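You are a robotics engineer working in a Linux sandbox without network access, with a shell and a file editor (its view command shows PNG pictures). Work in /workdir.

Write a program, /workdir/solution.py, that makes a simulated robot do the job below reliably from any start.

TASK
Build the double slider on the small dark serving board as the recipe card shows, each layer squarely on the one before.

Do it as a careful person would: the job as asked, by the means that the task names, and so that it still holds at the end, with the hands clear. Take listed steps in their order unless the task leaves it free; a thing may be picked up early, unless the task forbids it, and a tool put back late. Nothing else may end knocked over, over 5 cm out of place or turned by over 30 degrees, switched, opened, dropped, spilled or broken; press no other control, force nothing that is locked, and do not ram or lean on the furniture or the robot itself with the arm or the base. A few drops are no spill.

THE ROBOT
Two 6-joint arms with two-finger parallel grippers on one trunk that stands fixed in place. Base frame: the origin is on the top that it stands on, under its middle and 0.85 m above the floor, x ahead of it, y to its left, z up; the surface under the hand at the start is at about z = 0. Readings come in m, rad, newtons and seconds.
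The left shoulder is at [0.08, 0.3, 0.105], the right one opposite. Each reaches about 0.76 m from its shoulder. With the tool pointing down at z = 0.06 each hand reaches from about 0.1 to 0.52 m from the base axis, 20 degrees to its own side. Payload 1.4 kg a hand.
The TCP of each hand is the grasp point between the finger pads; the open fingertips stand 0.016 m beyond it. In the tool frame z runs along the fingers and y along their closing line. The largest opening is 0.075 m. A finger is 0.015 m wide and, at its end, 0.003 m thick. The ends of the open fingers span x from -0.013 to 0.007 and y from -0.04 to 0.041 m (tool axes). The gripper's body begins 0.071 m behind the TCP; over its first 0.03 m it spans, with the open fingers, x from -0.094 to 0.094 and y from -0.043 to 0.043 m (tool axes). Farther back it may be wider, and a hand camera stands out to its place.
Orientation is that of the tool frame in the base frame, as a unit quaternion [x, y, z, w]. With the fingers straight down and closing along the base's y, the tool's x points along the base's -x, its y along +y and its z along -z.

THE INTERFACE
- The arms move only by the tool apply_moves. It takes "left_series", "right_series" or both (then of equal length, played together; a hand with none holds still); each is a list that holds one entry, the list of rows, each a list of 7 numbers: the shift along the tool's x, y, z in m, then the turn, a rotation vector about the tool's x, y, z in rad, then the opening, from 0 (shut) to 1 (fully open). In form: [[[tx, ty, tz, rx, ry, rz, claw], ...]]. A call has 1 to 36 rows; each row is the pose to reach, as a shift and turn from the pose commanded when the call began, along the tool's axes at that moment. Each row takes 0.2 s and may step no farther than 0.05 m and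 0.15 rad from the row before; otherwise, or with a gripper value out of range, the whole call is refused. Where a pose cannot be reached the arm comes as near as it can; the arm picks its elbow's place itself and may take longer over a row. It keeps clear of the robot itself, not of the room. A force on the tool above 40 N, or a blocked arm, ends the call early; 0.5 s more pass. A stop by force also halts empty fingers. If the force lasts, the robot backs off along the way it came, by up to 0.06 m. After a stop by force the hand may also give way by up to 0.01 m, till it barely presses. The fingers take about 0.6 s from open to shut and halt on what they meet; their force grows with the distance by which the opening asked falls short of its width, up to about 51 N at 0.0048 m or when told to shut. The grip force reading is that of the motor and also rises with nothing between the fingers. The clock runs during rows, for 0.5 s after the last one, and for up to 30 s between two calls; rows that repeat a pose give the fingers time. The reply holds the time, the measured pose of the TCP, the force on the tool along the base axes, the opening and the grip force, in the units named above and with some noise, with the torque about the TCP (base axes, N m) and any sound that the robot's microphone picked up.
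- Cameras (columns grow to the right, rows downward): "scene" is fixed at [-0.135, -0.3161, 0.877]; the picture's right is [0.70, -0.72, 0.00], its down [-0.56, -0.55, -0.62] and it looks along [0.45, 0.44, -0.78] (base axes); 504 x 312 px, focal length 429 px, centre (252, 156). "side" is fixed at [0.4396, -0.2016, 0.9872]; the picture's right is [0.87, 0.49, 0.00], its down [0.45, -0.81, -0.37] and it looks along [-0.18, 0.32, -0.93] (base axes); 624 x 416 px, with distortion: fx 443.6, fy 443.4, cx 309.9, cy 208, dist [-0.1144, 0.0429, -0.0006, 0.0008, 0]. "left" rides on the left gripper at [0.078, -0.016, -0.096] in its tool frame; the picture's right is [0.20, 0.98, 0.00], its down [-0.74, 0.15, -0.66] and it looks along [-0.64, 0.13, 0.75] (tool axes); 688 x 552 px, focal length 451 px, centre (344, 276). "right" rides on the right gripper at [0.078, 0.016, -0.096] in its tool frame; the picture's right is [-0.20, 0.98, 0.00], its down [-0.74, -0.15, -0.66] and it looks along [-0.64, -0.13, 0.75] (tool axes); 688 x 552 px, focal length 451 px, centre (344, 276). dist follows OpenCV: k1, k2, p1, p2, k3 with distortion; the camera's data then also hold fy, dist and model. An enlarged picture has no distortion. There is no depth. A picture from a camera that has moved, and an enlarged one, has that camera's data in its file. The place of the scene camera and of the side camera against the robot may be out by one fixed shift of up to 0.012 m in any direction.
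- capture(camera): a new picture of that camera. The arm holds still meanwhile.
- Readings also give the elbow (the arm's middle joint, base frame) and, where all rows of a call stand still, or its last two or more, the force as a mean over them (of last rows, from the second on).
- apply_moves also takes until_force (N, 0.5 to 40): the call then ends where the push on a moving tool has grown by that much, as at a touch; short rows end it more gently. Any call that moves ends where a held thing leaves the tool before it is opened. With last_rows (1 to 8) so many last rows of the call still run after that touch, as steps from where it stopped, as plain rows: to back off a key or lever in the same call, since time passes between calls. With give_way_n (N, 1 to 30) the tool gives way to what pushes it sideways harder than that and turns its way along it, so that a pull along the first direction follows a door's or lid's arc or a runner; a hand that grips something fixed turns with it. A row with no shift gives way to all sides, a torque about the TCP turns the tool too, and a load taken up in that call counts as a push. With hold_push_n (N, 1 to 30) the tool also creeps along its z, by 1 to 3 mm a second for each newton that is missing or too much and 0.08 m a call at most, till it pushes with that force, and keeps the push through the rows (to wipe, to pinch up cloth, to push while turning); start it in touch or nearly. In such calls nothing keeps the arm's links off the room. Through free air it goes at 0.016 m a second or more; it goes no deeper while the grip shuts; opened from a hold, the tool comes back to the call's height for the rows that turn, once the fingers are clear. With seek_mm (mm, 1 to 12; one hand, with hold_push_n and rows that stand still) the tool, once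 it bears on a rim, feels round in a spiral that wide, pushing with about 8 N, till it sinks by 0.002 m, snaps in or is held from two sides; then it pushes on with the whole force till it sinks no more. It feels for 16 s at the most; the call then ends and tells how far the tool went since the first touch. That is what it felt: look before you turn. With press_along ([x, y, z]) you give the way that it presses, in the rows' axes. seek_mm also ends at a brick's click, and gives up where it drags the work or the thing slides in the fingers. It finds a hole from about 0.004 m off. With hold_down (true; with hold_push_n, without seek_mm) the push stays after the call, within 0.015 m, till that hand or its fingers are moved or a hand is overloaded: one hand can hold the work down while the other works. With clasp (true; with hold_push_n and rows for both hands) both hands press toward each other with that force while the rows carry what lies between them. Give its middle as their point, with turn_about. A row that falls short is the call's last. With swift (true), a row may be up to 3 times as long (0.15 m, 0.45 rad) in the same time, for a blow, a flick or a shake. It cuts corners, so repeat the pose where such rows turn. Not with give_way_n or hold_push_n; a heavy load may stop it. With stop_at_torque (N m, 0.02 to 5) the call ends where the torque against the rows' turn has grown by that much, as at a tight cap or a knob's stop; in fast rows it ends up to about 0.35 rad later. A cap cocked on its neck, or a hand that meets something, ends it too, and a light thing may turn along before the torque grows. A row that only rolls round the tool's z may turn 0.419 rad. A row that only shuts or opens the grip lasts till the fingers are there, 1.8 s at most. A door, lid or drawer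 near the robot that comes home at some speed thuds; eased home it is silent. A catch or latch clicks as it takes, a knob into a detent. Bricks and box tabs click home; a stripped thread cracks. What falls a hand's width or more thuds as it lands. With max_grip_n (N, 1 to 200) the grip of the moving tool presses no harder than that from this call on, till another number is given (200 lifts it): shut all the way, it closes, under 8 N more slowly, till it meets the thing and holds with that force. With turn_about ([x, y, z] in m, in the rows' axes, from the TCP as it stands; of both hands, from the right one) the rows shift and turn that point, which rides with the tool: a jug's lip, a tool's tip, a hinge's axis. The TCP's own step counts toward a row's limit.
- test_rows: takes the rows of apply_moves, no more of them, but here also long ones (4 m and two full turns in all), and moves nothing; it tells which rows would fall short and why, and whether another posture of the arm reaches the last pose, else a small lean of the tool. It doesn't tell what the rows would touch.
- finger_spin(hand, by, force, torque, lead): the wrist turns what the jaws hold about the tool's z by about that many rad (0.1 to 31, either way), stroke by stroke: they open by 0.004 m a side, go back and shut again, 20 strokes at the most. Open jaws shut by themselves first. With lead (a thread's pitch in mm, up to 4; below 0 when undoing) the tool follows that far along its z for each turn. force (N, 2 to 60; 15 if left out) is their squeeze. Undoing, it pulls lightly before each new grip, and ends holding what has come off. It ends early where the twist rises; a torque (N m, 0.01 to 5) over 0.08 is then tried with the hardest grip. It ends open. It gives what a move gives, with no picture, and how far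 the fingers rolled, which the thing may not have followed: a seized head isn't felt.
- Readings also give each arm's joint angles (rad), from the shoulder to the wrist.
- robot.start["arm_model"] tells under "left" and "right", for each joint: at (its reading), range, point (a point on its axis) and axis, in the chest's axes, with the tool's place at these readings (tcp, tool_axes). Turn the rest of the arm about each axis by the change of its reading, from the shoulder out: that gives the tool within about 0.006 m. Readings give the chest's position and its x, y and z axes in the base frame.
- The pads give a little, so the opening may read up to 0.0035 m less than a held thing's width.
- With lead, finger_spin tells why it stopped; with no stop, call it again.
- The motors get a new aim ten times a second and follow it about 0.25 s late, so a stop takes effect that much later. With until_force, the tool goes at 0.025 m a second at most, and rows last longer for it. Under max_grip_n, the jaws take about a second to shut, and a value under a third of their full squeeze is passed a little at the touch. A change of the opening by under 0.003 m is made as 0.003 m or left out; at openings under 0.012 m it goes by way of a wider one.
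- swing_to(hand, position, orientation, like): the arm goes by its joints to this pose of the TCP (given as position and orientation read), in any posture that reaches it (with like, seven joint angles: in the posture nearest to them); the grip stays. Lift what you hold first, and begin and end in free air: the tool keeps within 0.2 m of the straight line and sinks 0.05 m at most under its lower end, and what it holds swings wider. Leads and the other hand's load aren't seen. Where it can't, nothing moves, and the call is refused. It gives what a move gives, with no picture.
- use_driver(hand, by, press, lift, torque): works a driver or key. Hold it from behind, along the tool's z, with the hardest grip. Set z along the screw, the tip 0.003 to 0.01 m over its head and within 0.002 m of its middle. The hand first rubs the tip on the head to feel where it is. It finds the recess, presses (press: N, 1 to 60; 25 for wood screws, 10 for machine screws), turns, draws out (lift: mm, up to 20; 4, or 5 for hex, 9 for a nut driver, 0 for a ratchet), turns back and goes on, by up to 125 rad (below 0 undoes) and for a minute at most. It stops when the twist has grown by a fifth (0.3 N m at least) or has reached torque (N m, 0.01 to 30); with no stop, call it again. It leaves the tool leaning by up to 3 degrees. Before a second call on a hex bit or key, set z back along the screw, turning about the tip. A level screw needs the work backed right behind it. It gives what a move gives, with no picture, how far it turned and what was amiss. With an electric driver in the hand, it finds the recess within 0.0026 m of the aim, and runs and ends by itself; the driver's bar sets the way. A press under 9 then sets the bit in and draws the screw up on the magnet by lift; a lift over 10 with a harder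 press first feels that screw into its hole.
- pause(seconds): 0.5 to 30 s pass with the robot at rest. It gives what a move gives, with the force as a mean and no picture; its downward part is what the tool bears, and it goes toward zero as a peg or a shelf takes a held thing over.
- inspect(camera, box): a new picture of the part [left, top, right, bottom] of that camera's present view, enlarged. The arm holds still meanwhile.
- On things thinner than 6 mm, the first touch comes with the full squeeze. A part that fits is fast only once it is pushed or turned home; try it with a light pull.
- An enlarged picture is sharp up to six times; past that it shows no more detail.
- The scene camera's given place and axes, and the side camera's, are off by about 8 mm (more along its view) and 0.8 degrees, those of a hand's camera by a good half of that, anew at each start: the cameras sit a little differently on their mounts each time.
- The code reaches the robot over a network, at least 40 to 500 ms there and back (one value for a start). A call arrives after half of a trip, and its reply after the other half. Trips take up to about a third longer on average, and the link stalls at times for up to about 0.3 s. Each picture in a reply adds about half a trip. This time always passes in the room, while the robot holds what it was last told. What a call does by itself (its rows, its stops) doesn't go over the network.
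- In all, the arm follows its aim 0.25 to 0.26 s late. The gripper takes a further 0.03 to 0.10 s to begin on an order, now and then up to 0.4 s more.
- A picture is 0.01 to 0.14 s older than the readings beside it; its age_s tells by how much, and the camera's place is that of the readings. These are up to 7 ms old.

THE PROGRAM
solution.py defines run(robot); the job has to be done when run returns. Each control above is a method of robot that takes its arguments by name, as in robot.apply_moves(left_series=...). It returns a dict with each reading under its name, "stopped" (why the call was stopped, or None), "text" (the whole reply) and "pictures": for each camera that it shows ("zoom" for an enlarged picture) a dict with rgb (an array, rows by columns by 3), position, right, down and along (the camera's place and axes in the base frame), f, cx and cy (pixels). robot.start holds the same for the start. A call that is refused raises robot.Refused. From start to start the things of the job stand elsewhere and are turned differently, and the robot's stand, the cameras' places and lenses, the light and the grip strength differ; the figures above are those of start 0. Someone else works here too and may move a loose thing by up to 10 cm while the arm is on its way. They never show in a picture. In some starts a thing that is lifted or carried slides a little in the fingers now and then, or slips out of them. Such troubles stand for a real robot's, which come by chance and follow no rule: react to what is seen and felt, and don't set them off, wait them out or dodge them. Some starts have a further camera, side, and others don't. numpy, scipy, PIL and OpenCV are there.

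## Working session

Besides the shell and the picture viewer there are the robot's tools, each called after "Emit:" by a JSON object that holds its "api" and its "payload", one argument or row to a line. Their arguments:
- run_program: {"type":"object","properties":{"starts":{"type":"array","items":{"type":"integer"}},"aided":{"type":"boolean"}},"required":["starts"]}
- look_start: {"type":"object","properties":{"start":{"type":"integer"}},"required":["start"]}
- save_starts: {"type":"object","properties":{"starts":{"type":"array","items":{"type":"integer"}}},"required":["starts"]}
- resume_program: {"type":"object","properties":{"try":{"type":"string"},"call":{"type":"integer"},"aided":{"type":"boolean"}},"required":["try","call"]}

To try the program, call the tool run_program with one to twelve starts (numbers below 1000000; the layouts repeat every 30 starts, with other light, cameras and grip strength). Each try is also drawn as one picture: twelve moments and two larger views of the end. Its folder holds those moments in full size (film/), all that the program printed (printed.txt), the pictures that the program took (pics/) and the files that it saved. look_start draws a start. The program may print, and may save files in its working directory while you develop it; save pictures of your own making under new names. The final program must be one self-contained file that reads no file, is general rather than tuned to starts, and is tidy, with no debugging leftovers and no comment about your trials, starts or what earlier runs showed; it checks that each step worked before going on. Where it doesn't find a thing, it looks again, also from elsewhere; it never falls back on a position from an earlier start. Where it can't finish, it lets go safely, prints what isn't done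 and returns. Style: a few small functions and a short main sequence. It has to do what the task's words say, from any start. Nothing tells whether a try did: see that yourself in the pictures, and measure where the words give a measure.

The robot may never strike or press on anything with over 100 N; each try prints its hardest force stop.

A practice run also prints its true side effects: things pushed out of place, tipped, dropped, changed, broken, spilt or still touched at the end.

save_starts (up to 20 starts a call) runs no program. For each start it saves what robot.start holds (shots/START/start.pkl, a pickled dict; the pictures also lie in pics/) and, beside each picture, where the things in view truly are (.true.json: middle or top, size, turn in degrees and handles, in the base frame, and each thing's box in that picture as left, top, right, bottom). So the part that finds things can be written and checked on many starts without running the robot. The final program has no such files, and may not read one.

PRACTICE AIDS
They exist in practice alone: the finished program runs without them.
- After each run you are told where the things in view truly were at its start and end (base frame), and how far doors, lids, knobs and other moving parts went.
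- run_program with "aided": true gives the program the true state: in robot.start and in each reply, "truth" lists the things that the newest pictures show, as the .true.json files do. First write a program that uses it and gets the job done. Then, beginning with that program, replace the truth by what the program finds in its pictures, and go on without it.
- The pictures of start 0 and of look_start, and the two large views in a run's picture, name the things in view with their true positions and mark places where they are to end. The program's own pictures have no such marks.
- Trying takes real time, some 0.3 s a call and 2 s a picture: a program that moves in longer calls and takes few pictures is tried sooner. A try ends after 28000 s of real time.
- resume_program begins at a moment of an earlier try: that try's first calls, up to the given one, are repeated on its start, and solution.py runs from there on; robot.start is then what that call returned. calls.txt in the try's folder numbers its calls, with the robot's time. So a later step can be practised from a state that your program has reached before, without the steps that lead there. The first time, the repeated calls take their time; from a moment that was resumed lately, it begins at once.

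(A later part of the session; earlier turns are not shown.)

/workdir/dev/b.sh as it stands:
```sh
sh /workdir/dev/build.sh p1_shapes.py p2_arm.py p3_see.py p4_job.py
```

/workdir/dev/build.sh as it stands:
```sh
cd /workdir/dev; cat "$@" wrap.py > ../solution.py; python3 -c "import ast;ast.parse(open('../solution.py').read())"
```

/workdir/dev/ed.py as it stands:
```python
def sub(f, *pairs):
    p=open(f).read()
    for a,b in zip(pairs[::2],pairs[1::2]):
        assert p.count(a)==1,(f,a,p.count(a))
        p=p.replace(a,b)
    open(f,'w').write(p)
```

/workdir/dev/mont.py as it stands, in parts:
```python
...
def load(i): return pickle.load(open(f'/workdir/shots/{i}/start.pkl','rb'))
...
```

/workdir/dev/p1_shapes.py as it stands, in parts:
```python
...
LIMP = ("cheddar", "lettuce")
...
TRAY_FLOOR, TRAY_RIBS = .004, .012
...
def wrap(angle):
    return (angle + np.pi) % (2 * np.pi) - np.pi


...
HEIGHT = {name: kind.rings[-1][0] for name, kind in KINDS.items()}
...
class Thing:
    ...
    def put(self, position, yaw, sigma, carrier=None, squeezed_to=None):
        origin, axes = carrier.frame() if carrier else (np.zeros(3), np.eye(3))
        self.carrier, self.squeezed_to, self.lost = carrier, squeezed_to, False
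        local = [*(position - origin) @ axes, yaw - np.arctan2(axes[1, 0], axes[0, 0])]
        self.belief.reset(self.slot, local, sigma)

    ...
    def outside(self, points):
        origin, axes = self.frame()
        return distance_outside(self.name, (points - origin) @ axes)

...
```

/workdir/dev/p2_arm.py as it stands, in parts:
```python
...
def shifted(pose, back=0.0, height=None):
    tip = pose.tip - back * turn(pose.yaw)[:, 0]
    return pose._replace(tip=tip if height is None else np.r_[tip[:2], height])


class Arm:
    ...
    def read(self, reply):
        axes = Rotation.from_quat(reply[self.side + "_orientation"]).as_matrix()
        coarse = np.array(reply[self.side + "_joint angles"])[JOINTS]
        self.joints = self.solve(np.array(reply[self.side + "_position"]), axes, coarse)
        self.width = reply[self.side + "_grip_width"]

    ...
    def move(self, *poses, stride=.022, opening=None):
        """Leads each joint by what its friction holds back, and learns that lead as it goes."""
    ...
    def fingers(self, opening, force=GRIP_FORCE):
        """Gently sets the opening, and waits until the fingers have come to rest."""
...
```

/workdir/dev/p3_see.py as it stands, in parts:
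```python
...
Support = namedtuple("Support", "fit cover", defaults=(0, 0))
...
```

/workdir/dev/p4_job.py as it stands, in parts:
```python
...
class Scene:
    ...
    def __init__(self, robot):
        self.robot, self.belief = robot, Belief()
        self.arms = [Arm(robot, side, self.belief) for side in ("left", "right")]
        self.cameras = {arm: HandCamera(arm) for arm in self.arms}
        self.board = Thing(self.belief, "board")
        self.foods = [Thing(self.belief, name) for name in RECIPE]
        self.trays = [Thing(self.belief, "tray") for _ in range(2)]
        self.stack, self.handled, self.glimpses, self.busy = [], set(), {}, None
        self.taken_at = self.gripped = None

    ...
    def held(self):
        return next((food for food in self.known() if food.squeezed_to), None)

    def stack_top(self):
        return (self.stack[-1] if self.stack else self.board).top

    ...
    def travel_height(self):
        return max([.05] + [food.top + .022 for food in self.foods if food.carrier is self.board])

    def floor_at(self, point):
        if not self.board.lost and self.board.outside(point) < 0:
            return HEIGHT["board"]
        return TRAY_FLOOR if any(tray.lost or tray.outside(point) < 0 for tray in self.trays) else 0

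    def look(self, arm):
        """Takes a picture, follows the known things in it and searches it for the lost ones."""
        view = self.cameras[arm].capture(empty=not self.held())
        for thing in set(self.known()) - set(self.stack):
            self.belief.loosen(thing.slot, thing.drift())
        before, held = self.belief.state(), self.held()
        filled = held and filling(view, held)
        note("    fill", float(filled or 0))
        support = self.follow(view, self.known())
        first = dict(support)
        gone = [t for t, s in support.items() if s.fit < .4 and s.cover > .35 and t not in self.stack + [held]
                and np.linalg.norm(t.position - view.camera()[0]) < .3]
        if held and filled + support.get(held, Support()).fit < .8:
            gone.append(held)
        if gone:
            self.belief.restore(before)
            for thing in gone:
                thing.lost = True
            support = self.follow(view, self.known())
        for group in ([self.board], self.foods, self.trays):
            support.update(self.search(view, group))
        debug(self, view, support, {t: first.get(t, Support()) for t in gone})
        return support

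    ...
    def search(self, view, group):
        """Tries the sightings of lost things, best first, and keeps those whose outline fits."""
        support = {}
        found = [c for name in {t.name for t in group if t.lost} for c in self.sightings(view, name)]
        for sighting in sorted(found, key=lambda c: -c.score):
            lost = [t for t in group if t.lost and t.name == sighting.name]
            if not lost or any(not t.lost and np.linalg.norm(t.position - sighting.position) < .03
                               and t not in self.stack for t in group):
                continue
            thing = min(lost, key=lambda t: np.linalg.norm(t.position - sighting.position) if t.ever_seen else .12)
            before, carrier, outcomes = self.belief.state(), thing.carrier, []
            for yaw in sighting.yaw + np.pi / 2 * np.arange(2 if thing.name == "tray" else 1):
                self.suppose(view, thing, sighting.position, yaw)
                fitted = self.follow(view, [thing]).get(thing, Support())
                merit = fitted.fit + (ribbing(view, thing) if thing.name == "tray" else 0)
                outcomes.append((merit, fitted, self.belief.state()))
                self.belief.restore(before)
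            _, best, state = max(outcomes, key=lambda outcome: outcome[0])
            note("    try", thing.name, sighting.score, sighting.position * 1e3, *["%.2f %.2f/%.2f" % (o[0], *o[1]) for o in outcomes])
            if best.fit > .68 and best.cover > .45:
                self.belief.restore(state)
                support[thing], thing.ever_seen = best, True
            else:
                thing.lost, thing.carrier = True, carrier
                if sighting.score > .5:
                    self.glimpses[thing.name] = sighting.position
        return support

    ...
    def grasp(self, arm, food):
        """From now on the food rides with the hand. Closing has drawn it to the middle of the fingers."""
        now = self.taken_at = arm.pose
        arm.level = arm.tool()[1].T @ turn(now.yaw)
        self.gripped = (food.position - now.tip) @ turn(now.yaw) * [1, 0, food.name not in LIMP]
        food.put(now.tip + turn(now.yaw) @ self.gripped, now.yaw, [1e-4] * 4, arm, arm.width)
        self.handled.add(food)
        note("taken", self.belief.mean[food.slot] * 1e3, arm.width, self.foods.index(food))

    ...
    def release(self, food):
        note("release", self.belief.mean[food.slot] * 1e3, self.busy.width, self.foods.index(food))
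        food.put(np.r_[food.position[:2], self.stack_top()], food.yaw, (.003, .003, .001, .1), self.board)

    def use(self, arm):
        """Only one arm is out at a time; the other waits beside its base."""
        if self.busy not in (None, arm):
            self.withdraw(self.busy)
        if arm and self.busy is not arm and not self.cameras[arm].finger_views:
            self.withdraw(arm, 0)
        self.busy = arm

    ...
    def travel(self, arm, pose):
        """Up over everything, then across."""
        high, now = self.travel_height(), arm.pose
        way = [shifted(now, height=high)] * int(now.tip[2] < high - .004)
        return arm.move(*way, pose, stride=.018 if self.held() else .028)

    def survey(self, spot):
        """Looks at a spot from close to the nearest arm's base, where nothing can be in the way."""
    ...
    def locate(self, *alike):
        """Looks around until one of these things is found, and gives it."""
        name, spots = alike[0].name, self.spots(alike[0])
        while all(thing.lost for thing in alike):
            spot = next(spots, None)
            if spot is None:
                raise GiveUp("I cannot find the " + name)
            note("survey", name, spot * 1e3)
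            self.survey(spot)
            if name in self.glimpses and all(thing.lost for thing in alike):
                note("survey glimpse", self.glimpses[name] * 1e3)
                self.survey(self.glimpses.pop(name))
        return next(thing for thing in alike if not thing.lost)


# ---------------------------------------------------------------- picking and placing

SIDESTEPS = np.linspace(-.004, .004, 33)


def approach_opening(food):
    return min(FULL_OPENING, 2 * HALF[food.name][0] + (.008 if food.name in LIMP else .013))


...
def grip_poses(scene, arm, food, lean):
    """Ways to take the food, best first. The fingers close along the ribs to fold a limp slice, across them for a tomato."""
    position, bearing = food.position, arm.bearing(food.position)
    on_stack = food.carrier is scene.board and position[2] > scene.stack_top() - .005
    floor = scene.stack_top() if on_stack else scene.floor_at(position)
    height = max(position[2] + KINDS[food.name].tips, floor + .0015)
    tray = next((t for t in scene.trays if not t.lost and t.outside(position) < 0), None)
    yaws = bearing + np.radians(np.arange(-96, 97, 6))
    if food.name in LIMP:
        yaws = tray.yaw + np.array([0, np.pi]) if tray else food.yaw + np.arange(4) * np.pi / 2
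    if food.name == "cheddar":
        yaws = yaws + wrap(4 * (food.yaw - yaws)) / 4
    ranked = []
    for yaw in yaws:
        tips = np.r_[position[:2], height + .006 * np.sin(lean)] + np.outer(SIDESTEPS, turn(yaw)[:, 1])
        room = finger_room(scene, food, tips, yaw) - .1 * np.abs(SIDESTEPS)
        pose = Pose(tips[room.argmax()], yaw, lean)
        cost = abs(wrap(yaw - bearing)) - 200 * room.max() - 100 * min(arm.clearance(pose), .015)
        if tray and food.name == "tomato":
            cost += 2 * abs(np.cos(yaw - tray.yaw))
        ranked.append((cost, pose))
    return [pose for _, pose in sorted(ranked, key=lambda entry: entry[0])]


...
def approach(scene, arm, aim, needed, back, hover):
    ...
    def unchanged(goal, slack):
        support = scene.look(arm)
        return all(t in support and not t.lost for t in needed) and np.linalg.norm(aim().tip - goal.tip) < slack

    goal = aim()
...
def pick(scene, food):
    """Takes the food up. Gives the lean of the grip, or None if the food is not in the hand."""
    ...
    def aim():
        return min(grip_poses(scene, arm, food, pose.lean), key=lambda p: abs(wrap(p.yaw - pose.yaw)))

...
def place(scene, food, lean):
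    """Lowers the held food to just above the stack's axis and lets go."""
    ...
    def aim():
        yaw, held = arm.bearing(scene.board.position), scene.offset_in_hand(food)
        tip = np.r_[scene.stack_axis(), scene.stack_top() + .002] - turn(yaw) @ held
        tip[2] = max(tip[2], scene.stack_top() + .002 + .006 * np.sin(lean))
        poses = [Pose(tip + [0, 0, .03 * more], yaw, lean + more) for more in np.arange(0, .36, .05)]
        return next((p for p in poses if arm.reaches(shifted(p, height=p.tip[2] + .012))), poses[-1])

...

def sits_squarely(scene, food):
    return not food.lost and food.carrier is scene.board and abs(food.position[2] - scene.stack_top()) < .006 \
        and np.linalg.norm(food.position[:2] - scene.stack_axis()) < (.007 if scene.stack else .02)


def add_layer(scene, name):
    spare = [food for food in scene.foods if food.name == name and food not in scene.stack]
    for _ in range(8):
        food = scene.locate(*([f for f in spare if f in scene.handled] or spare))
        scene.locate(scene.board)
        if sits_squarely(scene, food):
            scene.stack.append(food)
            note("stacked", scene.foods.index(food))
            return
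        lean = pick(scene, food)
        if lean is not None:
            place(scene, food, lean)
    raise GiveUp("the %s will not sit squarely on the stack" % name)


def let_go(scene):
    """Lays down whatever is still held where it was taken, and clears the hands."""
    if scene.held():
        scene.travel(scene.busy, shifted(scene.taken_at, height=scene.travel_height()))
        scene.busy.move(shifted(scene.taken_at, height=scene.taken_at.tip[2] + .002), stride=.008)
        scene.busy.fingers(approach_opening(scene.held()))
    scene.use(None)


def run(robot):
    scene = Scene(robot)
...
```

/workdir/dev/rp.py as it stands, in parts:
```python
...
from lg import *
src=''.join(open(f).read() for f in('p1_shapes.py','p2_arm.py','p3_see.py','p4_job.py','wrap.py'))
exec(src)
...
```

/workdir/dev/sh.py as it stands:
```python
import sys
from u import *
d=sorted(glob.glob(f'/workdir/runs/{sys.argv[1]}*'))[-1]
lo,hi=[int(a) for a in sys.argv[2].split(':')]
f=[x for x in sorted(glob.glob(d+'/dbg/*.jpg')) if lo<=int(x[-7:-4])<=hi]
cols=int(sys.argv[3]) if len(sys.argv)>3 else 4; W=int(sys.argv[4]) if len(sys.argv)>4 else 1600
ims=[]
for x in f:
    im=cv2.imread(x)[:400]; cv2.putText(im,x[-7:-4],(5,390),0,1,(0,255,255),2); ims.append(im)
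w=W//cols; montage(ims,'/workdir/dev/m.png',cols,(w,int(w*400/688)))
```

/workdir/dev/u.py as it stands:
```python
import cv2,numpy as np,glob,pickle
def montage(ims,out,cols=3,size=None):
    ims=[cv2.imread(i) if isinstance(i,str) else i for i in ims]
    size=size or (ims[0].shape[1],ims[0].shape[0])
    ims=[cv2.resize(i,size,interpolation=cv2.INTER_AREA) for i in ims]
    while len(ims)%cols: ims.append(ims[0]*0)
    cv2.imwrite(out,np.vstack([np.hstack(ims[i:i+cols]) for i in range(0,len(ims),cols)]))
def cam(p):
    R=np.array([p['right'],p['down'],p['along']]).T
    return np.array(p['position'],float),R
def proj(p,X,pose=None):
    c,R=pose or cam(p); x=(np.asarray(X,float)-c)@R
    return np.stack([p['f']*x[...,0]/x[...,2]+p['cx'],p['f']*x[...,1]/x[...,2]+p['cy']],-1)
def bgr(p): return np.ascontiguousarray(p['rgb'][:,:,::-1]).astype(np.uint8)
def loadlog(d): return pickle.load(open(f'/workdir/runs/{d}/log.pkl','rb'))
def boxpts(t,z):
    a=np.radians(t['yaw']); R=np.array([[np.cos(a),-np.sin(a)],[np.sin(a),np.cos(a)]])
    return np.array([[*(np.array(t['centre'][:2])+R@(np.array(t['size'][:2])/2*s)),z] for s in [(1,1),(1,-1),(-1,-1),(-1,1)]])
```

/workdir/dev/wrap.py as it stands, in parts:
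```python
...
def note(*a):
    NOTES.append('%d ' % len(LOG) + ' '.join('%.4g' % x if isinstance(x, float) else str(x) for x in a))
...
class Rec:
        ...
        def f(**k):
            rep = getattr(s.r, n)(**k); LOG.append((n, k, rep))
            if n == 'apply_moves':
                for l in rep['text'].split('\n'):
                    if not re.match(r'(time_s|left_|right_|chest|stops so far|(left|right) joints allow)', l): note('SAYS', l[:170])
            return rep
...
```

```bash
cd /workdir/dev && python3 - <<'E'
from u import *
import glob
fr=[('025_start6',33),('025_start6',44),('025_start6',54),('025_start6',78),('025_start6',150),('025_start6',152),('025_start6',158),('025_start6',184),('025_start9',51),('025_start9',60),('025_start9',75),('025_start9',180),('025_start2',45),('025_start2',56),('025_start2',58),('025_start6',207)]
ims=[]
for r,n in fr:
    fs=sorted(glob.glob(f'/workdir/runs/{r}/dbg/*.jpg')); f=min(fs,key=lambda x:abs(int(x[-7:-4])-n))
    im=cv2.imread(f)[:400]; cv2.putText(im,r[-1]+':'+f[-7:-4],(5,390),0,1,(0,255,255),2); ims.append(im)
montage(ims,'m.png',4,(450,262))
E
grep -A3 -E "^(3[3-9]|4[0-9]|5[0-4]) " ../runs/025_start6/notes.txt | grep -v "fill 0$" | cut -c1-150 | head -30; grep -E "^(5[4-8]) " ../runs/025_start2/notes.txt | cut -c1-150;  grep -E "touch" ../runs/025_start9/notes.txt | cut -c1-150
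```

```text
33     try lettuce 0.9846624 [258. 212.  12.] 1.00 1.00/1.00
33     try cheddar 0.89496887 [252. 134.  12.] 1.00 1.00/0.75
33     try tray 0.42047283 [228. 164.   0.] 0.79 0.79/0.44 2.00 1.00/0.39
33     try tray 0.41960096 [284. 166.   0.] 0.40 0.40/0.71 0.31 0.31/0.72
33     try tray 0.40960282 [218. 170.   0.] 2.00 1.00/0.39 0.79 0.79/0.44
33   look l che 0.59/0.32 let 1.00/1.00 che 1.00/0.75
33 plan lettuce left 0 0.325 0.05059
36     try tomato 0.48956633 [172. 218.  12.] 1.00 1.00/0.37
36     try tray 0.3671992 [210. 180.   0.] 2.00 1.00/0.28 1.00 1.00/0.26
36     try tray 0.3596986 [274. 170.   0.] 0.29 0.29/0.56 0.29 0.29/0.49
36     try tray 0.3552356 [268. 166.   0.] 0.27 0.27/0.49 0.35 0.35/0.48
36   look l che 1.00/0.56 che 1.00/0.22 let 1.00/1.00
39   look l che 1.00/0.40 let 0.98/1.00
39   miss 0.0095 [-0.3 -1.5 -0.2]
41   look l che 1.00/0.41 let 0.98/1.00
41   miss 0.0095 [ 0.5 -0.4 -0.1]
44   look l che 1.00/0.32 let 0.98/1.00
44   miss 0 [ 0.7 -0.  -0.4]
44 arrived [ 0.7 -0.1 -0.4]
54 no touch
54 plan lettuce left 0 0.3737 0.04746
57     try tomato 0.4681854 [170. 218.  12.] 1.00 1.00/0.37
57     try tray 0.38294134 [214. 178.   0.] 2.00 1.00/0.29 1.00 1.00/0.25
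54 taken [-0.4  0.   0.   0. ] 0.0236 1
56     fill 0.7723
56   look r let 0.20/0.67 tom 0.92/1.00 che 1.00/0.45 che 1.00/0.24 tra 1.00/0.19
56 held [-0.4 -0.  -0.  -3. ] 0.0232
58     fill 0.5691
58     try lettuce 0.39538673 [ 312. -268.   35.] 0.15 0.15/0.41
58   look r hee 0.13/0.30 cro 0.75/0.25 boa 0.69/0.70 tra 0.98/0.38 GONE-lettuce 0.10/0.67
58 approach broken at a distance
58 survey lettuce [ 280.4 -263.6   62.6]
72 no touch
91 no touch
110    touch [15.9 14.9 13.8 12.4 11.5  9.2  8.5  7.3  6.3  5.9  5.8] 7.3
132    touch [16.4 14.  13.5 12.3 11.1  9.9  8.6  7.3  7.1  7. ] 3.8
158    touch [15.7 14.7 14.4 12.9 11.7 10.7  9.   8.4  7.   6.6  6.6] 5.7
175    touch [17.  16.4 15.  14.2 14.2 14.1] 6.2
194    touch [15.  13.9 12.2 11.2 10.9 10.8] 6.3
211    touch [12.2 11.8 11.2 11.1] 5.5
```

View /workdir/dev/m.png

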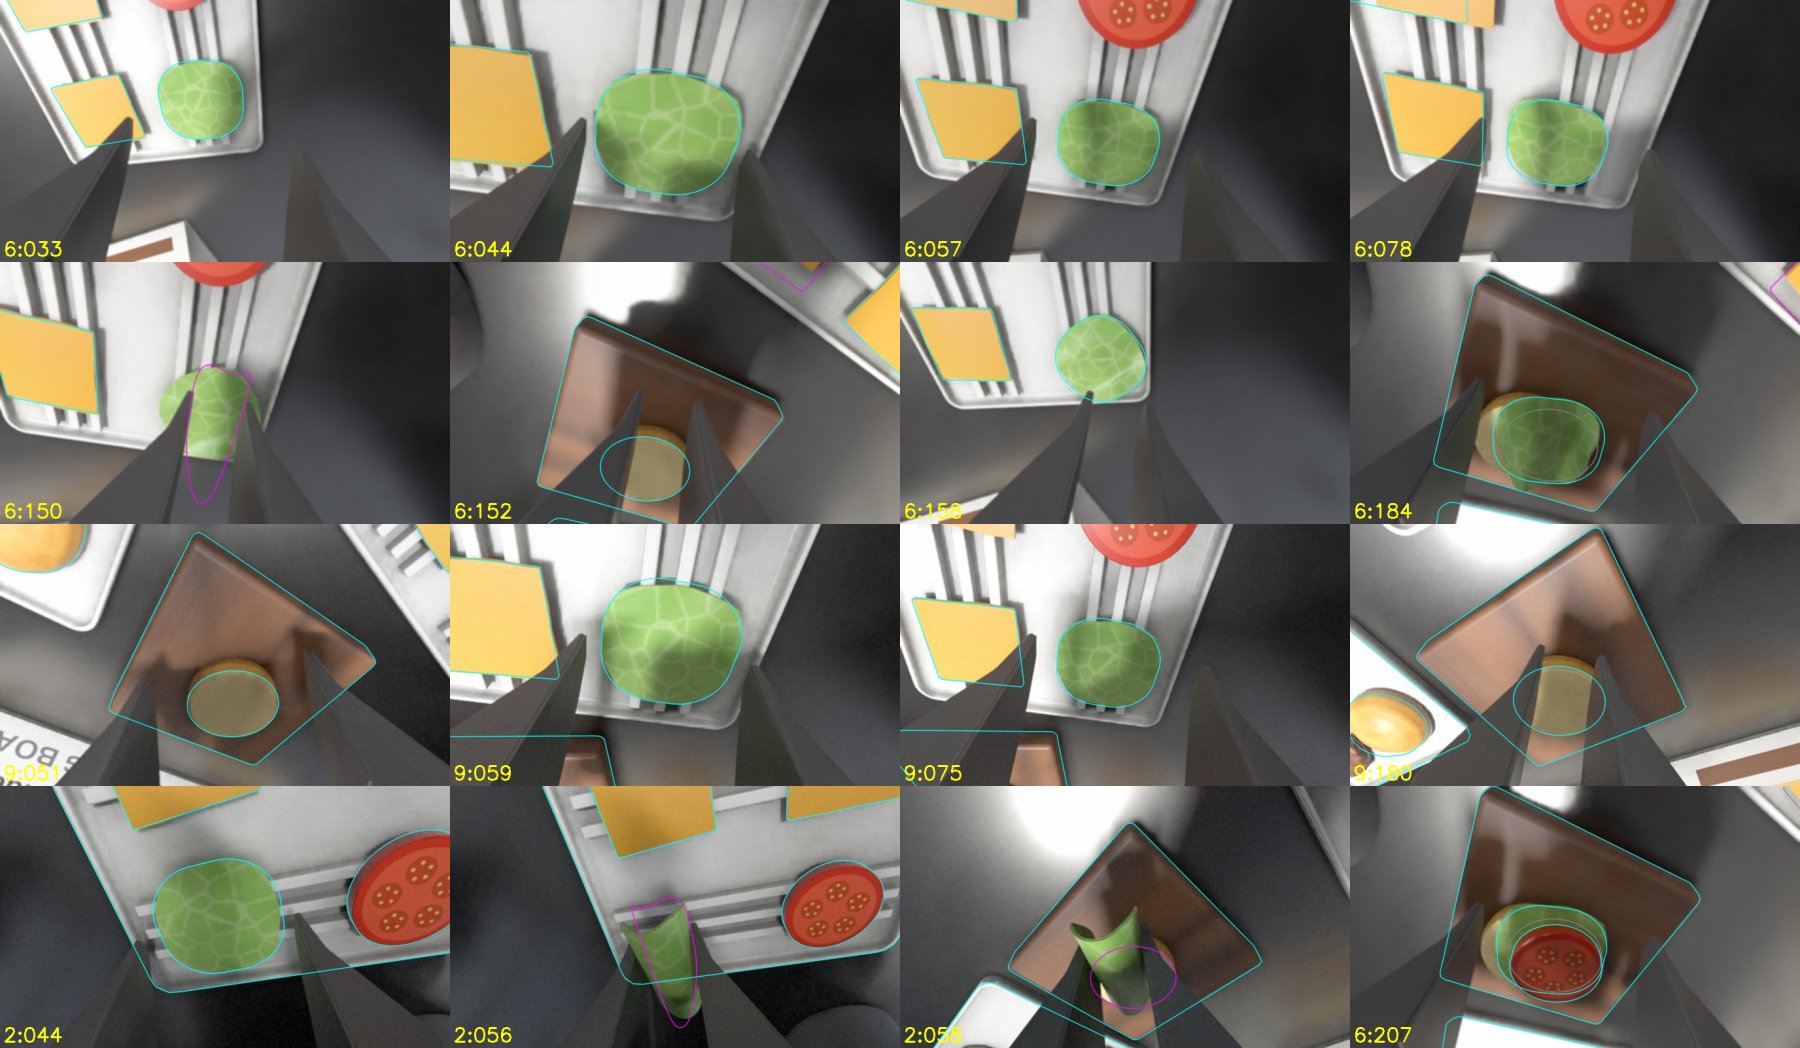

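```bash
cd /workdir/dev && python3 sh.py 025_start6 160:184 4 1600; grep -E "^(1[67][0-9]|18[0-4]) " ../runs/025_start6/notes.txt | grep -v -E "fill 0$|try" | cut -c1-150
```

```text
161   look l che 1.00/0.26 che 0.83/0.25 let 0.98/1.00 tom 0.95/0.48
163   look l tom 0.81/0.11 che 1.00/0.14 let 0.95/1.00
163   miss 0.0095 [ 1.5  0.6 -1. ]
165   look l tom 0.80/0.09 che 1.00/0.14 let 0.99/1.00
165   miss 0 [-0.1  0.  -0.3]
165 arrived [-0.   0.1 -0.3]
168    touch [14.5 13.8 13.7 13.6] 6.5
170 taken [ 1.5  0.   0.  -0. ] 0.0225 1
172     fill 0.8946
172   look l let 0.09/0.72 tom 0.69/0.49 boa 0.78/0.07 che 0.93/0.28 che 0.97/0.45
172 held [ 1.5 -0.   0.  -0.3] 0.0224
174     fill 0.8902
174   look l let 0.09/0.71 boa 0.81/0.62 che 0.09/0.21 tra 1.00/0.08
176     fill 0.8864
176   look l let 0.12/0.72 hee 0.76/0.62 cro 0.80/0.27 boa 0.99/0.47
176   miss 0.012 [ 0.8 -1.8  0.2]
179     fill 0.8783
179   look l let 0.09/0.72 hee 0.72/0.62 cro 0.67/0.24 boa 1.00/0.47
179   miss 0.012 [ 0.2 -0.6  0.9]
181     fill 0.8718
181   look l let 0.10/0.73 hee 0.45/0.55 boa 0.95/0.49 tra 1.00/0.07
181   miss 0 [-1.7  0.6 -0.1]
181 arrived [ 0.   1.8 -0.1]
181 release [ 1.5 -0.  -0.  39.6] 0.0224 1
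184   look l let 0.64/1.00 cro 0.47/0.52 boa 0.91/0.75 che 0.17/0.16 tra 1.00/0.32
184 placed [   -2.6     2.2    35.4 -1264.9]
184 stacked 1
184 plan tomato left 0 -0.9425 0.01585
```

View /workdir/dev/m.png

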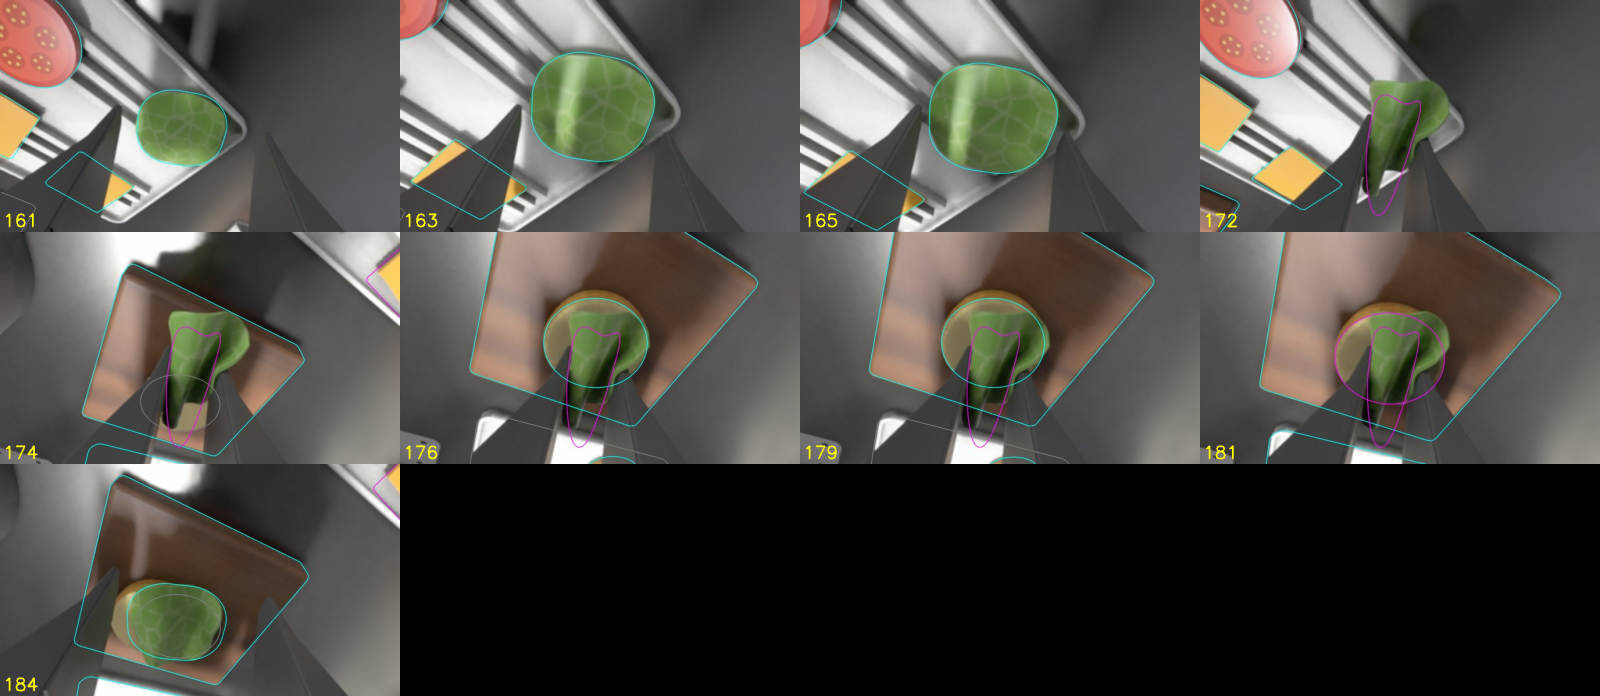

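```bash
cd /workdir/dev && python3 - <<'E'
from ed import sub
sub('p4_job.py',
'''        if held and filled + support.get(held, Support()).fit < .8:
''','''        if held and filled + support.get(held, Support()).fit < (.4 if held.name in LIMP else .8):
''',
'''            _, best, state = max(outcomes''','''            merit, best, state = max(outcomes''',
'''            if best.fit > .68 and best.cover > .45:
''','''            if best.fit > .68 and best.cover > (.25 if merit > 1.7 else .45):
''',
'''    def floor_at(self, point):''','''    def tray_under(self, point):
        return next((tray for tray in self.trays if not tray.lost and tray.outside(point) < 0), None)

    def floor_at(self, point):''',
'''        return TRAY_FLOOR if any(tray.lost or tray.outside(point) < 0 for tray in self.trays) else 0
''','''        return TRAY_FLOOR if self.tray_under(point) or any(tray.lost for tray in self.trays) else 0
''',
'''        return next(thing for thing in alike if not thing.lost)
''','''        return next(thing for thing in alike if not thing.lost)

    def locate_tray(self, food):
        """Looks from several places for the tray that the food may lie in."""
        for offset in ((0, 0, 0), (-.05, 0, 0), (0, -.06, 0), (0, .06, 0)):
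            if self.floor_at(food.position) == TRAY_FLOOR and not self.tray_under(food.position):
                note("survey tray")
                self.survey(food.position + offset)
''',
'''    tray = next((t for t in scene.trays if not t.lost and t.outside(position) < 0), None)
    yaws = bearing + np.radians(np.arange(-96, 97, 6))
''','''    tray, yaws = scene.tray_under(position), bearing + np.radians(np.arange(-96, 97, 6))
''',
'''        return all(t in support and not t.lost for t in needed) and np.linalg.norm(aim().tip - goal.tip) < slack
''','''        return all(t in support and not t.lost for t in needed) \\
            and np.linalg.norm(aim().tip - goal.tip) < slack and abs(wrap(aim().yaw - goal.yaw)) < .3
''',
'''        tip[2] = max(tip[2], scene.stack_top() + .002 + .006 * np.sin(lean))
''','''        tip[2] = max(tip[2], scene.stack_top() + (.006 if food.name in LIMP else .002) + .006 * np.sin(lean))
''',
'''        lean = pick(scene, food)
        if lean is not None:
            place(scene, food, lean)
''','''        scene.locate_tray(food)
        lean = None if food.lost else pick(scene, food)
        if lean is not None:
            place(scene, food, lean)
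        put_back(scene)
''',
'''def let_go(scene):
    """Lays down whatever is still held where it was taken, and clears the hands."""
    if scene.held():
        scene.travel(scene.busy, shifted(scene.taken_at, height=scene.travel_height()))
        scene.busy.move(shifted(scene.taken_at, height=scene.taken_at.tip[2] + .002), stride=.008)
        scene.busy.fingers(approach_opening(scene.held()))
    scene.use(None)


''','',
'''    let_go(scene)
''','''    put_back(scene)
    scene.use(None)
''',
'''def sits_squarely(''','''def put_back(scene):
    """If the fingers are still closed, opens them just over the place where they gripped."""
    arm = scene.busy
    for food in [food for food in scene.foods if food.squeezed_to]:
        rise = .008 + HEIGHT[food.name] if food.lost else .003
        scene.travel(arm, shifted(scene.taken_at, height=max(scene.travel_height(), scene.taken_at.tip[2] + rise)))
        arm.move(shifted(scene.taken_at, height=scene.taken_at.tip[2] + rise), stride=.008)
        arm.fingers(approach_opening(food))
        food.put(food.position, food.yaw, [.01] * 4)
        food.lost = True


def sits_squarely(''',
)
E
grep -n "squeezed_to" p4_job.py p1_shapes.py
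```

```text
p4_job.py:21:        return next((food for food in self.known() if food.squeezed_to), None)
p4_job.py:376:    for food in [food for food in scene.foods if food.squeezed_to]:
p1_shapes.py:112:        self.carrier, self.squeezed_to, self.ever_seen, self.lost = None, None, False, True
p1_shapes.py:120:    def put(self, position, yaw, sigma, carrier=None, squeezed_to=None):
p1_shapes.py:122:        self.carrier, self.squeezed_to, self.lost = carrier, squeezed_to, False
p1_shapes.py:128:        if not self.squeezed_to or self.name == "tomato":
p1_shapes.py:131:        width = min(self.squeezed_to, full)
p1_shapes.py:137:        if not self.squeezed_to:
```

```bash
cd /workdir/dev && python3 - <<'E'
from ed import sub
p=open('p4_job.py').read()
a=p.index('def put_back(scene):'); b=p.index('def sits_squarely(')
p=p[:a]+'''def put_back(scene):
    """If something may still be in the fingers, opens them just over the place where they took it."""
    arm, food, scene.taken = scene.busy, scene.taken, None
    if food and (food.lost or scene.held()):
        height = scene.taken_at.tip[2] + (.006 + HEIGHT[food.name] if food.lost else .003)
        scene.travel(arm, shifted(scene.taken_at, height=max(scene.travel_height(), height)))
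        arm.move(shifted(scene.taken_at, height=height), stride=.008)
        arm.fingers(approach_opening(food))
        food.put(scene.taken_at.tip, food.yaw, [.01] * 4)
        food.lost = True


'''+p[b:]
open('p4_job.py','w').write(p)
sub('p4_job.py',
'self.taken_at = self.gripped = None','self.taken = self.taken_at = self.gripped = None',
'''        now = self.taken_at = arm.pose
''','''        self.taken, self.taken_at, now = food, arm.pose, arm.pose
''',
'''(.003, .003, .001, .1), self.board)
''','''(.003, .003, .001, .1), self.board)
        self.taken = None
''')
E
sh b.sh
cat > ev.py <<'E'
"""ev.py RUN : truth-based (aided runs): held offsets from the TCP over each carry, and final layer offsets"""
import sys,glob,pickle,numpy as np
from scipy.spatial.transform import Rotation as R
NM=['heel','lettuce','tomato','patty','cheddar','patty','cheddar','crown']
for d in sorted(glob.glob(f'/workdir/runs/{sys.argv[1]}*')):
    st,L,F=pickle.load(open(d+'/log.pkl','rb'))
    ev=[l.split() for l in open(d+'/notes.txt')]; ev=[w for w in ev if len(w)>1 and w[1] in('taken','release')]
    out=[]
    for w,nx in zip(ev,ev[1:]+[[len(L),'']]):
        if w[1]!='taken': continue
        nm=NM[int(w[-1])]; offs=[]
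        for n,k,r in L[int(w[0]):int(nx[0])]:
            if n!='capture' or k['camera'] not in('left','right') or 'truth' not in r: continue
            f=[f for f in F if L[f[0]-1][2] is r][0]; tcp,ax=f[2]
            ts=[t for t in r['truth'] if nm in t['name']]
            if ts:
                o=min(((np.array(t['centre'])-tcp)@ax for t in ts),key=np.linalg.norm); offs.append(o*[-1e3,1e3,-1e3])
        if offs: o=np.array(offs); dd=o-o[0]; out.append('%s@%s[%s]'%(nm[:3],w[0],','.join('%.0f'%v for v in dd[np.linalg.norm(dd,axis=1).argmax()])))
    print(d[14:],*out)
E
```

```text
(no output)
```

Emit:
{"api": "run_program", "payload": {
  "starts": [2,6,9,12,13,15],
  "aided": true
}}

```text
start 2: the program ran to its end; ended at 425 s after 256 calls; force stops 0; side effects: none; picture: runs/026_start2/film.png
truly, at the start (base frame, m): slider heel middle [0.418, -0.369, 0.012]; lettuce leaf middle [0.2, -0.036, 0.013], its own corners [[0.165, -0.034, 0.013], [0.199, -0.071, 0.013], [0.233, -0.038, 0.013], [0.201, -0.002, 0.013]], 100% lying open; tomato slice middle [0.133, -0.096, 0.017]; slider patty middle [0.479, -0.421, 0.011]; slider patty middle [0.537, -0.351, 0.01]; cheddar slice middle [0.187, -0.156, 0.013], its own corners [[0.15, -0.154, 0.013], [0.185, -0.193, 0.013], [0.225, -0.157, 0.013], [0.189, -0.118, 0.013]], 100% lying open; cheddar slice middle [0.254, -0.095, 0.013], its own corners [[0.216, -0.096, 0.013], [0.255, -0.132, 0.013], [0.291, -0.094, 0.013], [0.253, -0.057, 0.013]], 100% lying open; slider crown middle [0.479, -0.301, 0.015]; serving board middle [0.334, -0.26, 0.01], turned -45.0 degrees; bun tray middle [0.478, -0.361, 0.006], turned -42.0 degrees; recipe card middle [0.58, -0.063, 0.133], turned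 -53.0 degrees; garnish tray middle [0.193, -0.096, 0.006], turned -48.0 degrees
truly, at the end (base frame, m): slider heel middle [0.334, -0.259, 0.027]; lettuce leaf middle [0.335, -0.263, 0.036], its own corners [[0.358, -0.236, 0.036], [0.308, -0.241, 0.036], [0.313, -0.289, 0.036], [0.362, -0.285, 0.036]], 100% lying open; tomato slice middle [0.334, -0.259, 0.041]; slider patty middle [0.334, -0.259, 0.052]; slider patty middle [0.332, -0.258, 0.067]; cheddar slice middle [0.333, -0.262, 0.075], its own corners [[0.357, -0.234, 0.075], [0.304, -0.237, 0.074], [0.308, -0.29, 0.074], [0.361, -0.287, 0.073]], 100% lying open; cheddar slice middle [0.333, -0.261, 0.06], its own corners [[0.311, -0.291, 0.059], [0.363, -0.282, 0.059], [0.354, -0.23, 0.06], [0.302, -0.239, 0.058]], 100% lying open; slider crown middle [0.336, -0.258, 0.087]; serving board middle [0.334, -0.26, 0.01], turned -45.0 degrees; bun tray middle [0.478, -0.361, 0.006], turned -42.0 degrees; garnish tray middle [0.194, -0.095, 0.006], turned -48.0 degrees; recipe card middle [0.58, -0.063, 0.133], turned -53.0 degrees

start 6: the program ran to its end; ended at 477 s after 221 calls; force stops 0; side effects: none; picture: runs/026_start6/film.png
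truly, at the start (base frame, m): slider heel middle [0.174, -0.169, 0.012]; lettuce leaf middle [0.255, 0.215, 0.013], its own corners [[0.231, 0.24, 0.013], [0.231, 0.189, 0.013], [0.279, 0.191, 0.013], [0.279, 0.239, 0.013]], 100% lying open; tomato slice middle [0.165, 0.214, 0.017]; slider patty middle [0.183, -0.249, 0.011]; slider patty middle [0.274, -0.235, 0.01]; cheddar slice middle [0.166, 0.134, 0.013], its own corners [[0.139, 0.16, 0.013], [0.14, 0.107, 0.013], [0.193, 0.107, 0.013], [0.192, 0.161, 0.013]], 100% lying open; cheddar slice middle [0.256, 0.135, 0.013], its own corners [[0.228, 0.159, 0.013], [0.232, 0.106, 0.013], [0.285, 0.11, 0.013], [0.281, 0.164, 0.013]], 100% lying open; slider crown middle [0.264, -0.16, 0.015]; serving board middle [0.164, -0.015, 0.01], turned -177.0 degrees; bun tray middle [0.223, -0.203, 0.006], turned -84.0 degrees; garnish tray middle [0.211, 0.174, 0.006], turned -90.0 degrees; recipe card middle [0.548, 0.002, 0.133], turned -72.0 degrees
truly, at the end (base frame, m): lettuce leaf middle [0.165, -0.014, 0.036], its own corners [[0.133, 0.001, 0.035], [0.15, -0.046, 0.036], [0.195, -0.029, 0.035], [0.179, 0.016, 0.036]], 100% lying open; tomato slice middle [0.165, -0.014, 0.041]; slider patty middle [0.166, -0.016, 0.068]; slider patty middle [0.165, -0.015, 0.052]; cheddar slice middle [0.165, -0.016, 0.06], its own corners [[0.131, 0.001, 0.059], [0.148, -0.049, 0.06], [0.198, -0.033, 0.059], [0.182, 0.018, 0.06]], 100% lying open; cheddar slice middle [0.165, -0.018, 0.075], its own corners [[0.132, -0.001, 0.074], [0.148, -0.051, 0.075], [0.199, -0.035, 0.074], [0.182, 0.016, 0.075]], 100% lying open; slider crown middle [0.162, -0.02, 0.087]; serving board middle [0.164, -0.015, 0.01], turned -177.0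 degrees; bun tray middle [0.223, -0.203, 0.006], turned -84.0 degrees; garnish tray middle [0.212, 0.175, 0.006], turned -90.0 degrees; recipe card middle [0.548, 0.002, 0.133], turned -72.0 degrees

start 9: the program ran to its end; ended at 509 s after 289 calls; force stops 0; side effects: none; picture: runs/026_start9/film.png
truly, at the start (base frame, m): slider heel middle [0.26, -0.115, 0.012]; lettuce leaf middle [0.238, 0.129, 0.013], its own corners [[0.217, 0.157, 0.013], [0.211, 0.107, 0.013], [0.258, 0.102, 0.013], [0.265, 0.15, 0.013]], 100% lying open; tomato slice middle [0.149, 0.141, 0.017]; slider patty middle [0.264, -0.195, 0.011]; slider patty middle [0.355, -0.187, 0.01]; cheddar slice middle [0.139, 0.061, 0.013], its own corners [[0.116, 0.091, 0.013], [0.109, 0.038, 0.013], [0.162, 0.031, 0.013], [0.168, 0.084, 0.013]], 100% lying open; cheddar slice middle [0.228, 0.05, 0.013], its own corners [[0.203, 0.078, 0.013], [0.2, 0.025, 0.013], [0.253, 0.021, 0.013], [0.256, 0.075, 0.013]], 100% lying open; slider crown middle [0.35, -0.112, 0.015]; serving board middle [0.377, 0.026, 0.01], turned 3.0 degrees; bun tray middle [0.307, -0.152, 0.006], turned -88.0 degrees; garnish tray middle [0.188, 0.095, 0.006], turned -97.0 degrees; recipe card middle [0.604, 0.055, 0.133], turned -91.0 degrees
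truly, at the end (base frame, m): slider heel middle [0.376, 0.027, 0.027]; lettuce leaf middle [0.374, 0.024, 0.036], its own corners [[0.339, 0.021, 0.036], [0.378, -0.011, 0.036], [0.408, 0.027, 0.036], [0.37, 0.057, 0.035]], 100% lying open; tomato slice middle [0.376, 0.028, 0.041]; slider patty middle [0.379, 0.027, 0.052]; slider patty middle [0.378, 0.029, 0.067]; cheddar slice middle [0.377, 0.026, 0.075], its own corners [[0.34, 0.021, 0.075], [0.382, -0.011, 0.074], [0.415, 0.031, 0.074], [0.372, 0.063, 0.073]], 100% lying open; cheddar slice middle [0.379, 0.027, 0.06], its own corners [[0.342, 0.022, 0.06], [0.384, -0.009, 0.06], [0.416, 0.033, 0.059], [0.373, 0.065, 0.058]], 100% lying open; slider crown middle [0.375, 0.027, 0.087]; serving board middle [0.377, 0.026, 0.01], turned 3.0 degrees; bun tray middle [0.307, -0.152, 0.006], turned -88.0 degrees; garnish tray middle [0.19, 0.095, 0.006], turned -97.0 degrees; recipe card middle [0.604, 0.055, 0.133], turned -91.0 degrees

start 12: the program ran to its end; ended at 420 s after 253 calls; force stops 0; side effects: none; picture: runs/026_start12/film.png
truly, at the start (base frame, m): slider heel middle [0.225, -0.106, 0.012]; lettuce leaf middle [0.458, 0.239, 0.013], its own corners [[0.433, 0.265, 0.013], [0.433, 0.214, 0.013], [0.481, 0.215, 0.013], [0.482, 0.264, 0.013]], 100% lying open; tomato slice middle [0.368, 0.24, 0.017]; slider patty middle [0.23, -0.187, 0.011]; slider patty middle [0.321, -0.179, 0.01]; cheddar slice middle [0.368, 0.16, 0.013], its own corners [[0.341, 0.186, 0.013], [0.341, 0.133, 0.013], [0.394, 0.133, 0.013], [0.394, 0.186, 0.013]], 100% lying open; cheddar slice middle [0.458, 0.159, 0.013], its own corners [[0.429, 0.184, 0.013], [0.433, 0.131, 0.013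], [0.486, 0.134, 0.013], [0.483, 0.188, 0.013]], 100% lying open; slider crown middle [0.316, -0.103, 0.015]; serving board middle [0.303, 0.03, 0.01], turned -90.0 degrees; garnish tray middle [0.413, 0.199, 0.006], turned -90.0 degrees; bun tray middle [0.272, -0.144, 0.006], turned -88.0 degrees; recipe card middle [0.642, -0.015, 0.133], turned -92.0 degrees
truly, at the end (base frame, m): slider heel middle [0.303, 0.028, 0.027]; lettuce leaf middle [0.298, 0.033, 0.036], its own corners [[0.263, 0.032, 0.035], [0.299, -0.002, 0.036], [0.332, 0.033, 0.036], [0.296, 0.066, 0.036]], 100% lying open; tomato slice middle [0.303, 0.027, 0.041]; slider patty middle [0.304, 0.026, 0.052]; slider patty middle [0.303, 0.029, 0.067]; cheddar slice middle [0.303, 0.029, 0.059], its own corners [[0.266, 0.03, 0.059], [0.302, -0.008, 0.06], [0.341, 0.028, 0.059], [0.304, 0.067, 0.058]], 100% lying open; cheddar slice middle [0.305, 0.025, 0.075], its own corners [[0.342, 0.02, 0.074], [0.311, 0.062, 0.074], [0.268, 0.031, 0.075], [0.3, -0.012, 0.073]], 100% lying open; slider crown middle [0.301, 0.027, 0.087]; serving board middle [0.303, 0.03, 0.01], turned -90.0 degrees; bun tray middle [0.272, -0.144, 0.006], turned -88.0 degrees; garnish tray middle [0.418, 0.2, 0.006], turned -90.0 degrees

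start 13: the program ran to its end; ended at 408 s after 232 calls; force stops 0; side effects: none; picture: runs/026_start13/film.png
truly, at the start (base frame, m): slider heel middle [0.374, -0.342, 0.012]; lettuce leaf middle [0.153, -0.038, 0.013], its own corners [[0.118, -0.041, 0.013], [0.158, -0.072, 0.013], [0.187, -0.034, 0.013], [0.148, -0.004, 0.013]], 100% lying open; tomato slice middle [0.098, -0.109, 0.017]; slider patty middle [0.433, -0.397, 0.011]; slider patty middle [0.493, -0.328, 0.01]; cheddar slice middle [0.161, -0.158, 0.013], its own corners [[0.124, -0.162, 0.013], [0.165, -0.195, 0.013], [0.198, -0.153, 0.013], [0.156, -0.12, 0.013]], 100% lying open; cheddar slice middle [0.216, -0.087, 0.013], its own corners [[0.179, -0.094, 0.013], [0.223, -0.123, 0.013], [0.253, -0.08, 0.013], [0.209, -0.05, 0.013]], 100% lying open; slider crown middle [0.437, -0.277, 0.015]; serving board middle [0.299, -0.224, 0.01], turned -45.0 degrees; bun tray middle [0.433, -0.336, 0.006], turned -44.0 degrees; recipe card middle [0.482, -0.041, 0.133], turned -37.0 degrees; garnish tray middle [0.157, -0.098, 0.006], turned -38.0 degrees
truly, at the end (base frame, m): slider heel middle [0.3, -0.222, 0.027]; lettuce leaf middle [0.299, -0.222, 0.036], its own corners [[0.32, -0.193, 0.035], [0.271, -0.202, 0.036], [0.279, -0.249, 0.036], [0.327, -0.241, 0.036]], 100% lying open; tomato slice middle [0.299, -0.222, 0.041]; slider patty middle [0.301, -0.221, 0.053]; slider patty middle [0.297, -0.221, 0.068]; cheddar slice middle [0.301, -0.222, 0.075], its own corners [[0.32, -0.19, 0.075], [0.269, -0.203, 0.075], [0.281, -0.254, 0.075], [0.333, -0.241, 0.074]], 100% lying open; cheddar slice middle [0.301, -0.222, 0.06], its own corners [[0.286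, -0.256, 0.06], [0.335, -0.236, 0.059], [0.316, -0.187, 0.059], [0.266, -0.206, 0.059]], 100% lying open; slider crown middle [0.303, -0.22, 0.087]; serving board middle [0.299, -0.224, 0.01], turned -45.0 degrees; bun tray middle [0.433, -0.336, 0.006], turned -44.0 degrees; recipe card middle [0.482, -0.041, 0.133], turned -37.0 degrees; garnish tray middle [0.157, -0.098, 0.006], turned -38.0 degrees

start 15: the program ran to its end; ended at 522 s after 306 calls; force stops 0; side effects: none; picture: runs/026_start15/film.png
truly, at the start (base frame, m): slider heel middle [0.227, -0.211, 0.012]; lettuce leaf middle [0.326, 0.155, 0.013], its own corners [[0.31, 0.186, 0.013], [0.295, 0.138, 0.013], [0.341, 0.125, 0.013], [0.356, 0.171, 0.013]], 100% lying open; tomato slice middle [0.24, 0.181, 0.017]; slider patty middle [0.227, -0.291, 0.011]; slider patty middle [0.318, -0.288, 0.01]; cheddar slice middle [0.216, 0.105, 0.013], its own corners [[0.199, 0.138, 0.013], [0.183, 0.088, 0.013], [0.234, 0.072, 0.013], [0.25, 0.123, 0.013]], 100% lying open; cheddar slice middle [0.302, 0.078, 0.013], its own corners [[0.282, 0.11, 0.013], [0.27, 0.059, 0.013], [0.322, 0.046, 0.013], [0.334, 0.098, 0.013]], 100% lying open; slider crown middle [0.317, -0.212, 0.015]; serving board middle [0.39, -0.076, 0.01], turned -1.0 degrees; bun tray middle [0.271, -0.25, 0.006], turned -91.0 degrees; garnish tray middle [0.271, 0.13, 0.006], turned -107.0 degrees; recipe card middle [0.606, -0.069, 0.133], turned -82.0 degrees
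truly, at the end (base frame, m): slider heel middle [0.39, -0.076, 0.027]; lettuce leaf middle [0.396, -0.087, 0.035], its own corners [[0.362, -0.097, 0.036], [0.406, -0.12, 0.031], [0.429, -0.079, 0.034], [0.386, -0.055, 0.036]], 100% lying open; tomato slice middle [0.392, -0.076, 0.041]; slider patty middle [0.389, -0.076, 0.052]; slider patty middle [0.39, -0.074, 0.067]; cheddar slice middle [0.393, -0.078, 0.075], its own corners [[0.355, -0.078, 0.075], [0.392, -0.116, 0.073], [0.43, -0.078, 0.074], [0.393, -0.041, 0.074]], 100% lying open; cheddar slice middle [0.394, -0.079, 0.06], its own corners [[0.356, -0.08, 0.06], [0.394, -0.117, 0.059], [0.431, -0.079, 0.059], [0.394, -0.041, 0.059]], 100% lying open; slider crown middle [0.392, -0.073, 0.087]; serving board middle [0.39, -0.076, 0.01], turned -1.0 degrees; bun tray middle [0.271, -0.25, 0.006], turned -91.0 degrees; garnish tray middle [0.271, 0.13, 0.006], turned -107.0 degrees; recipe card middle [0.606, -0.069, 0.133], turned -82.0 degrees
```

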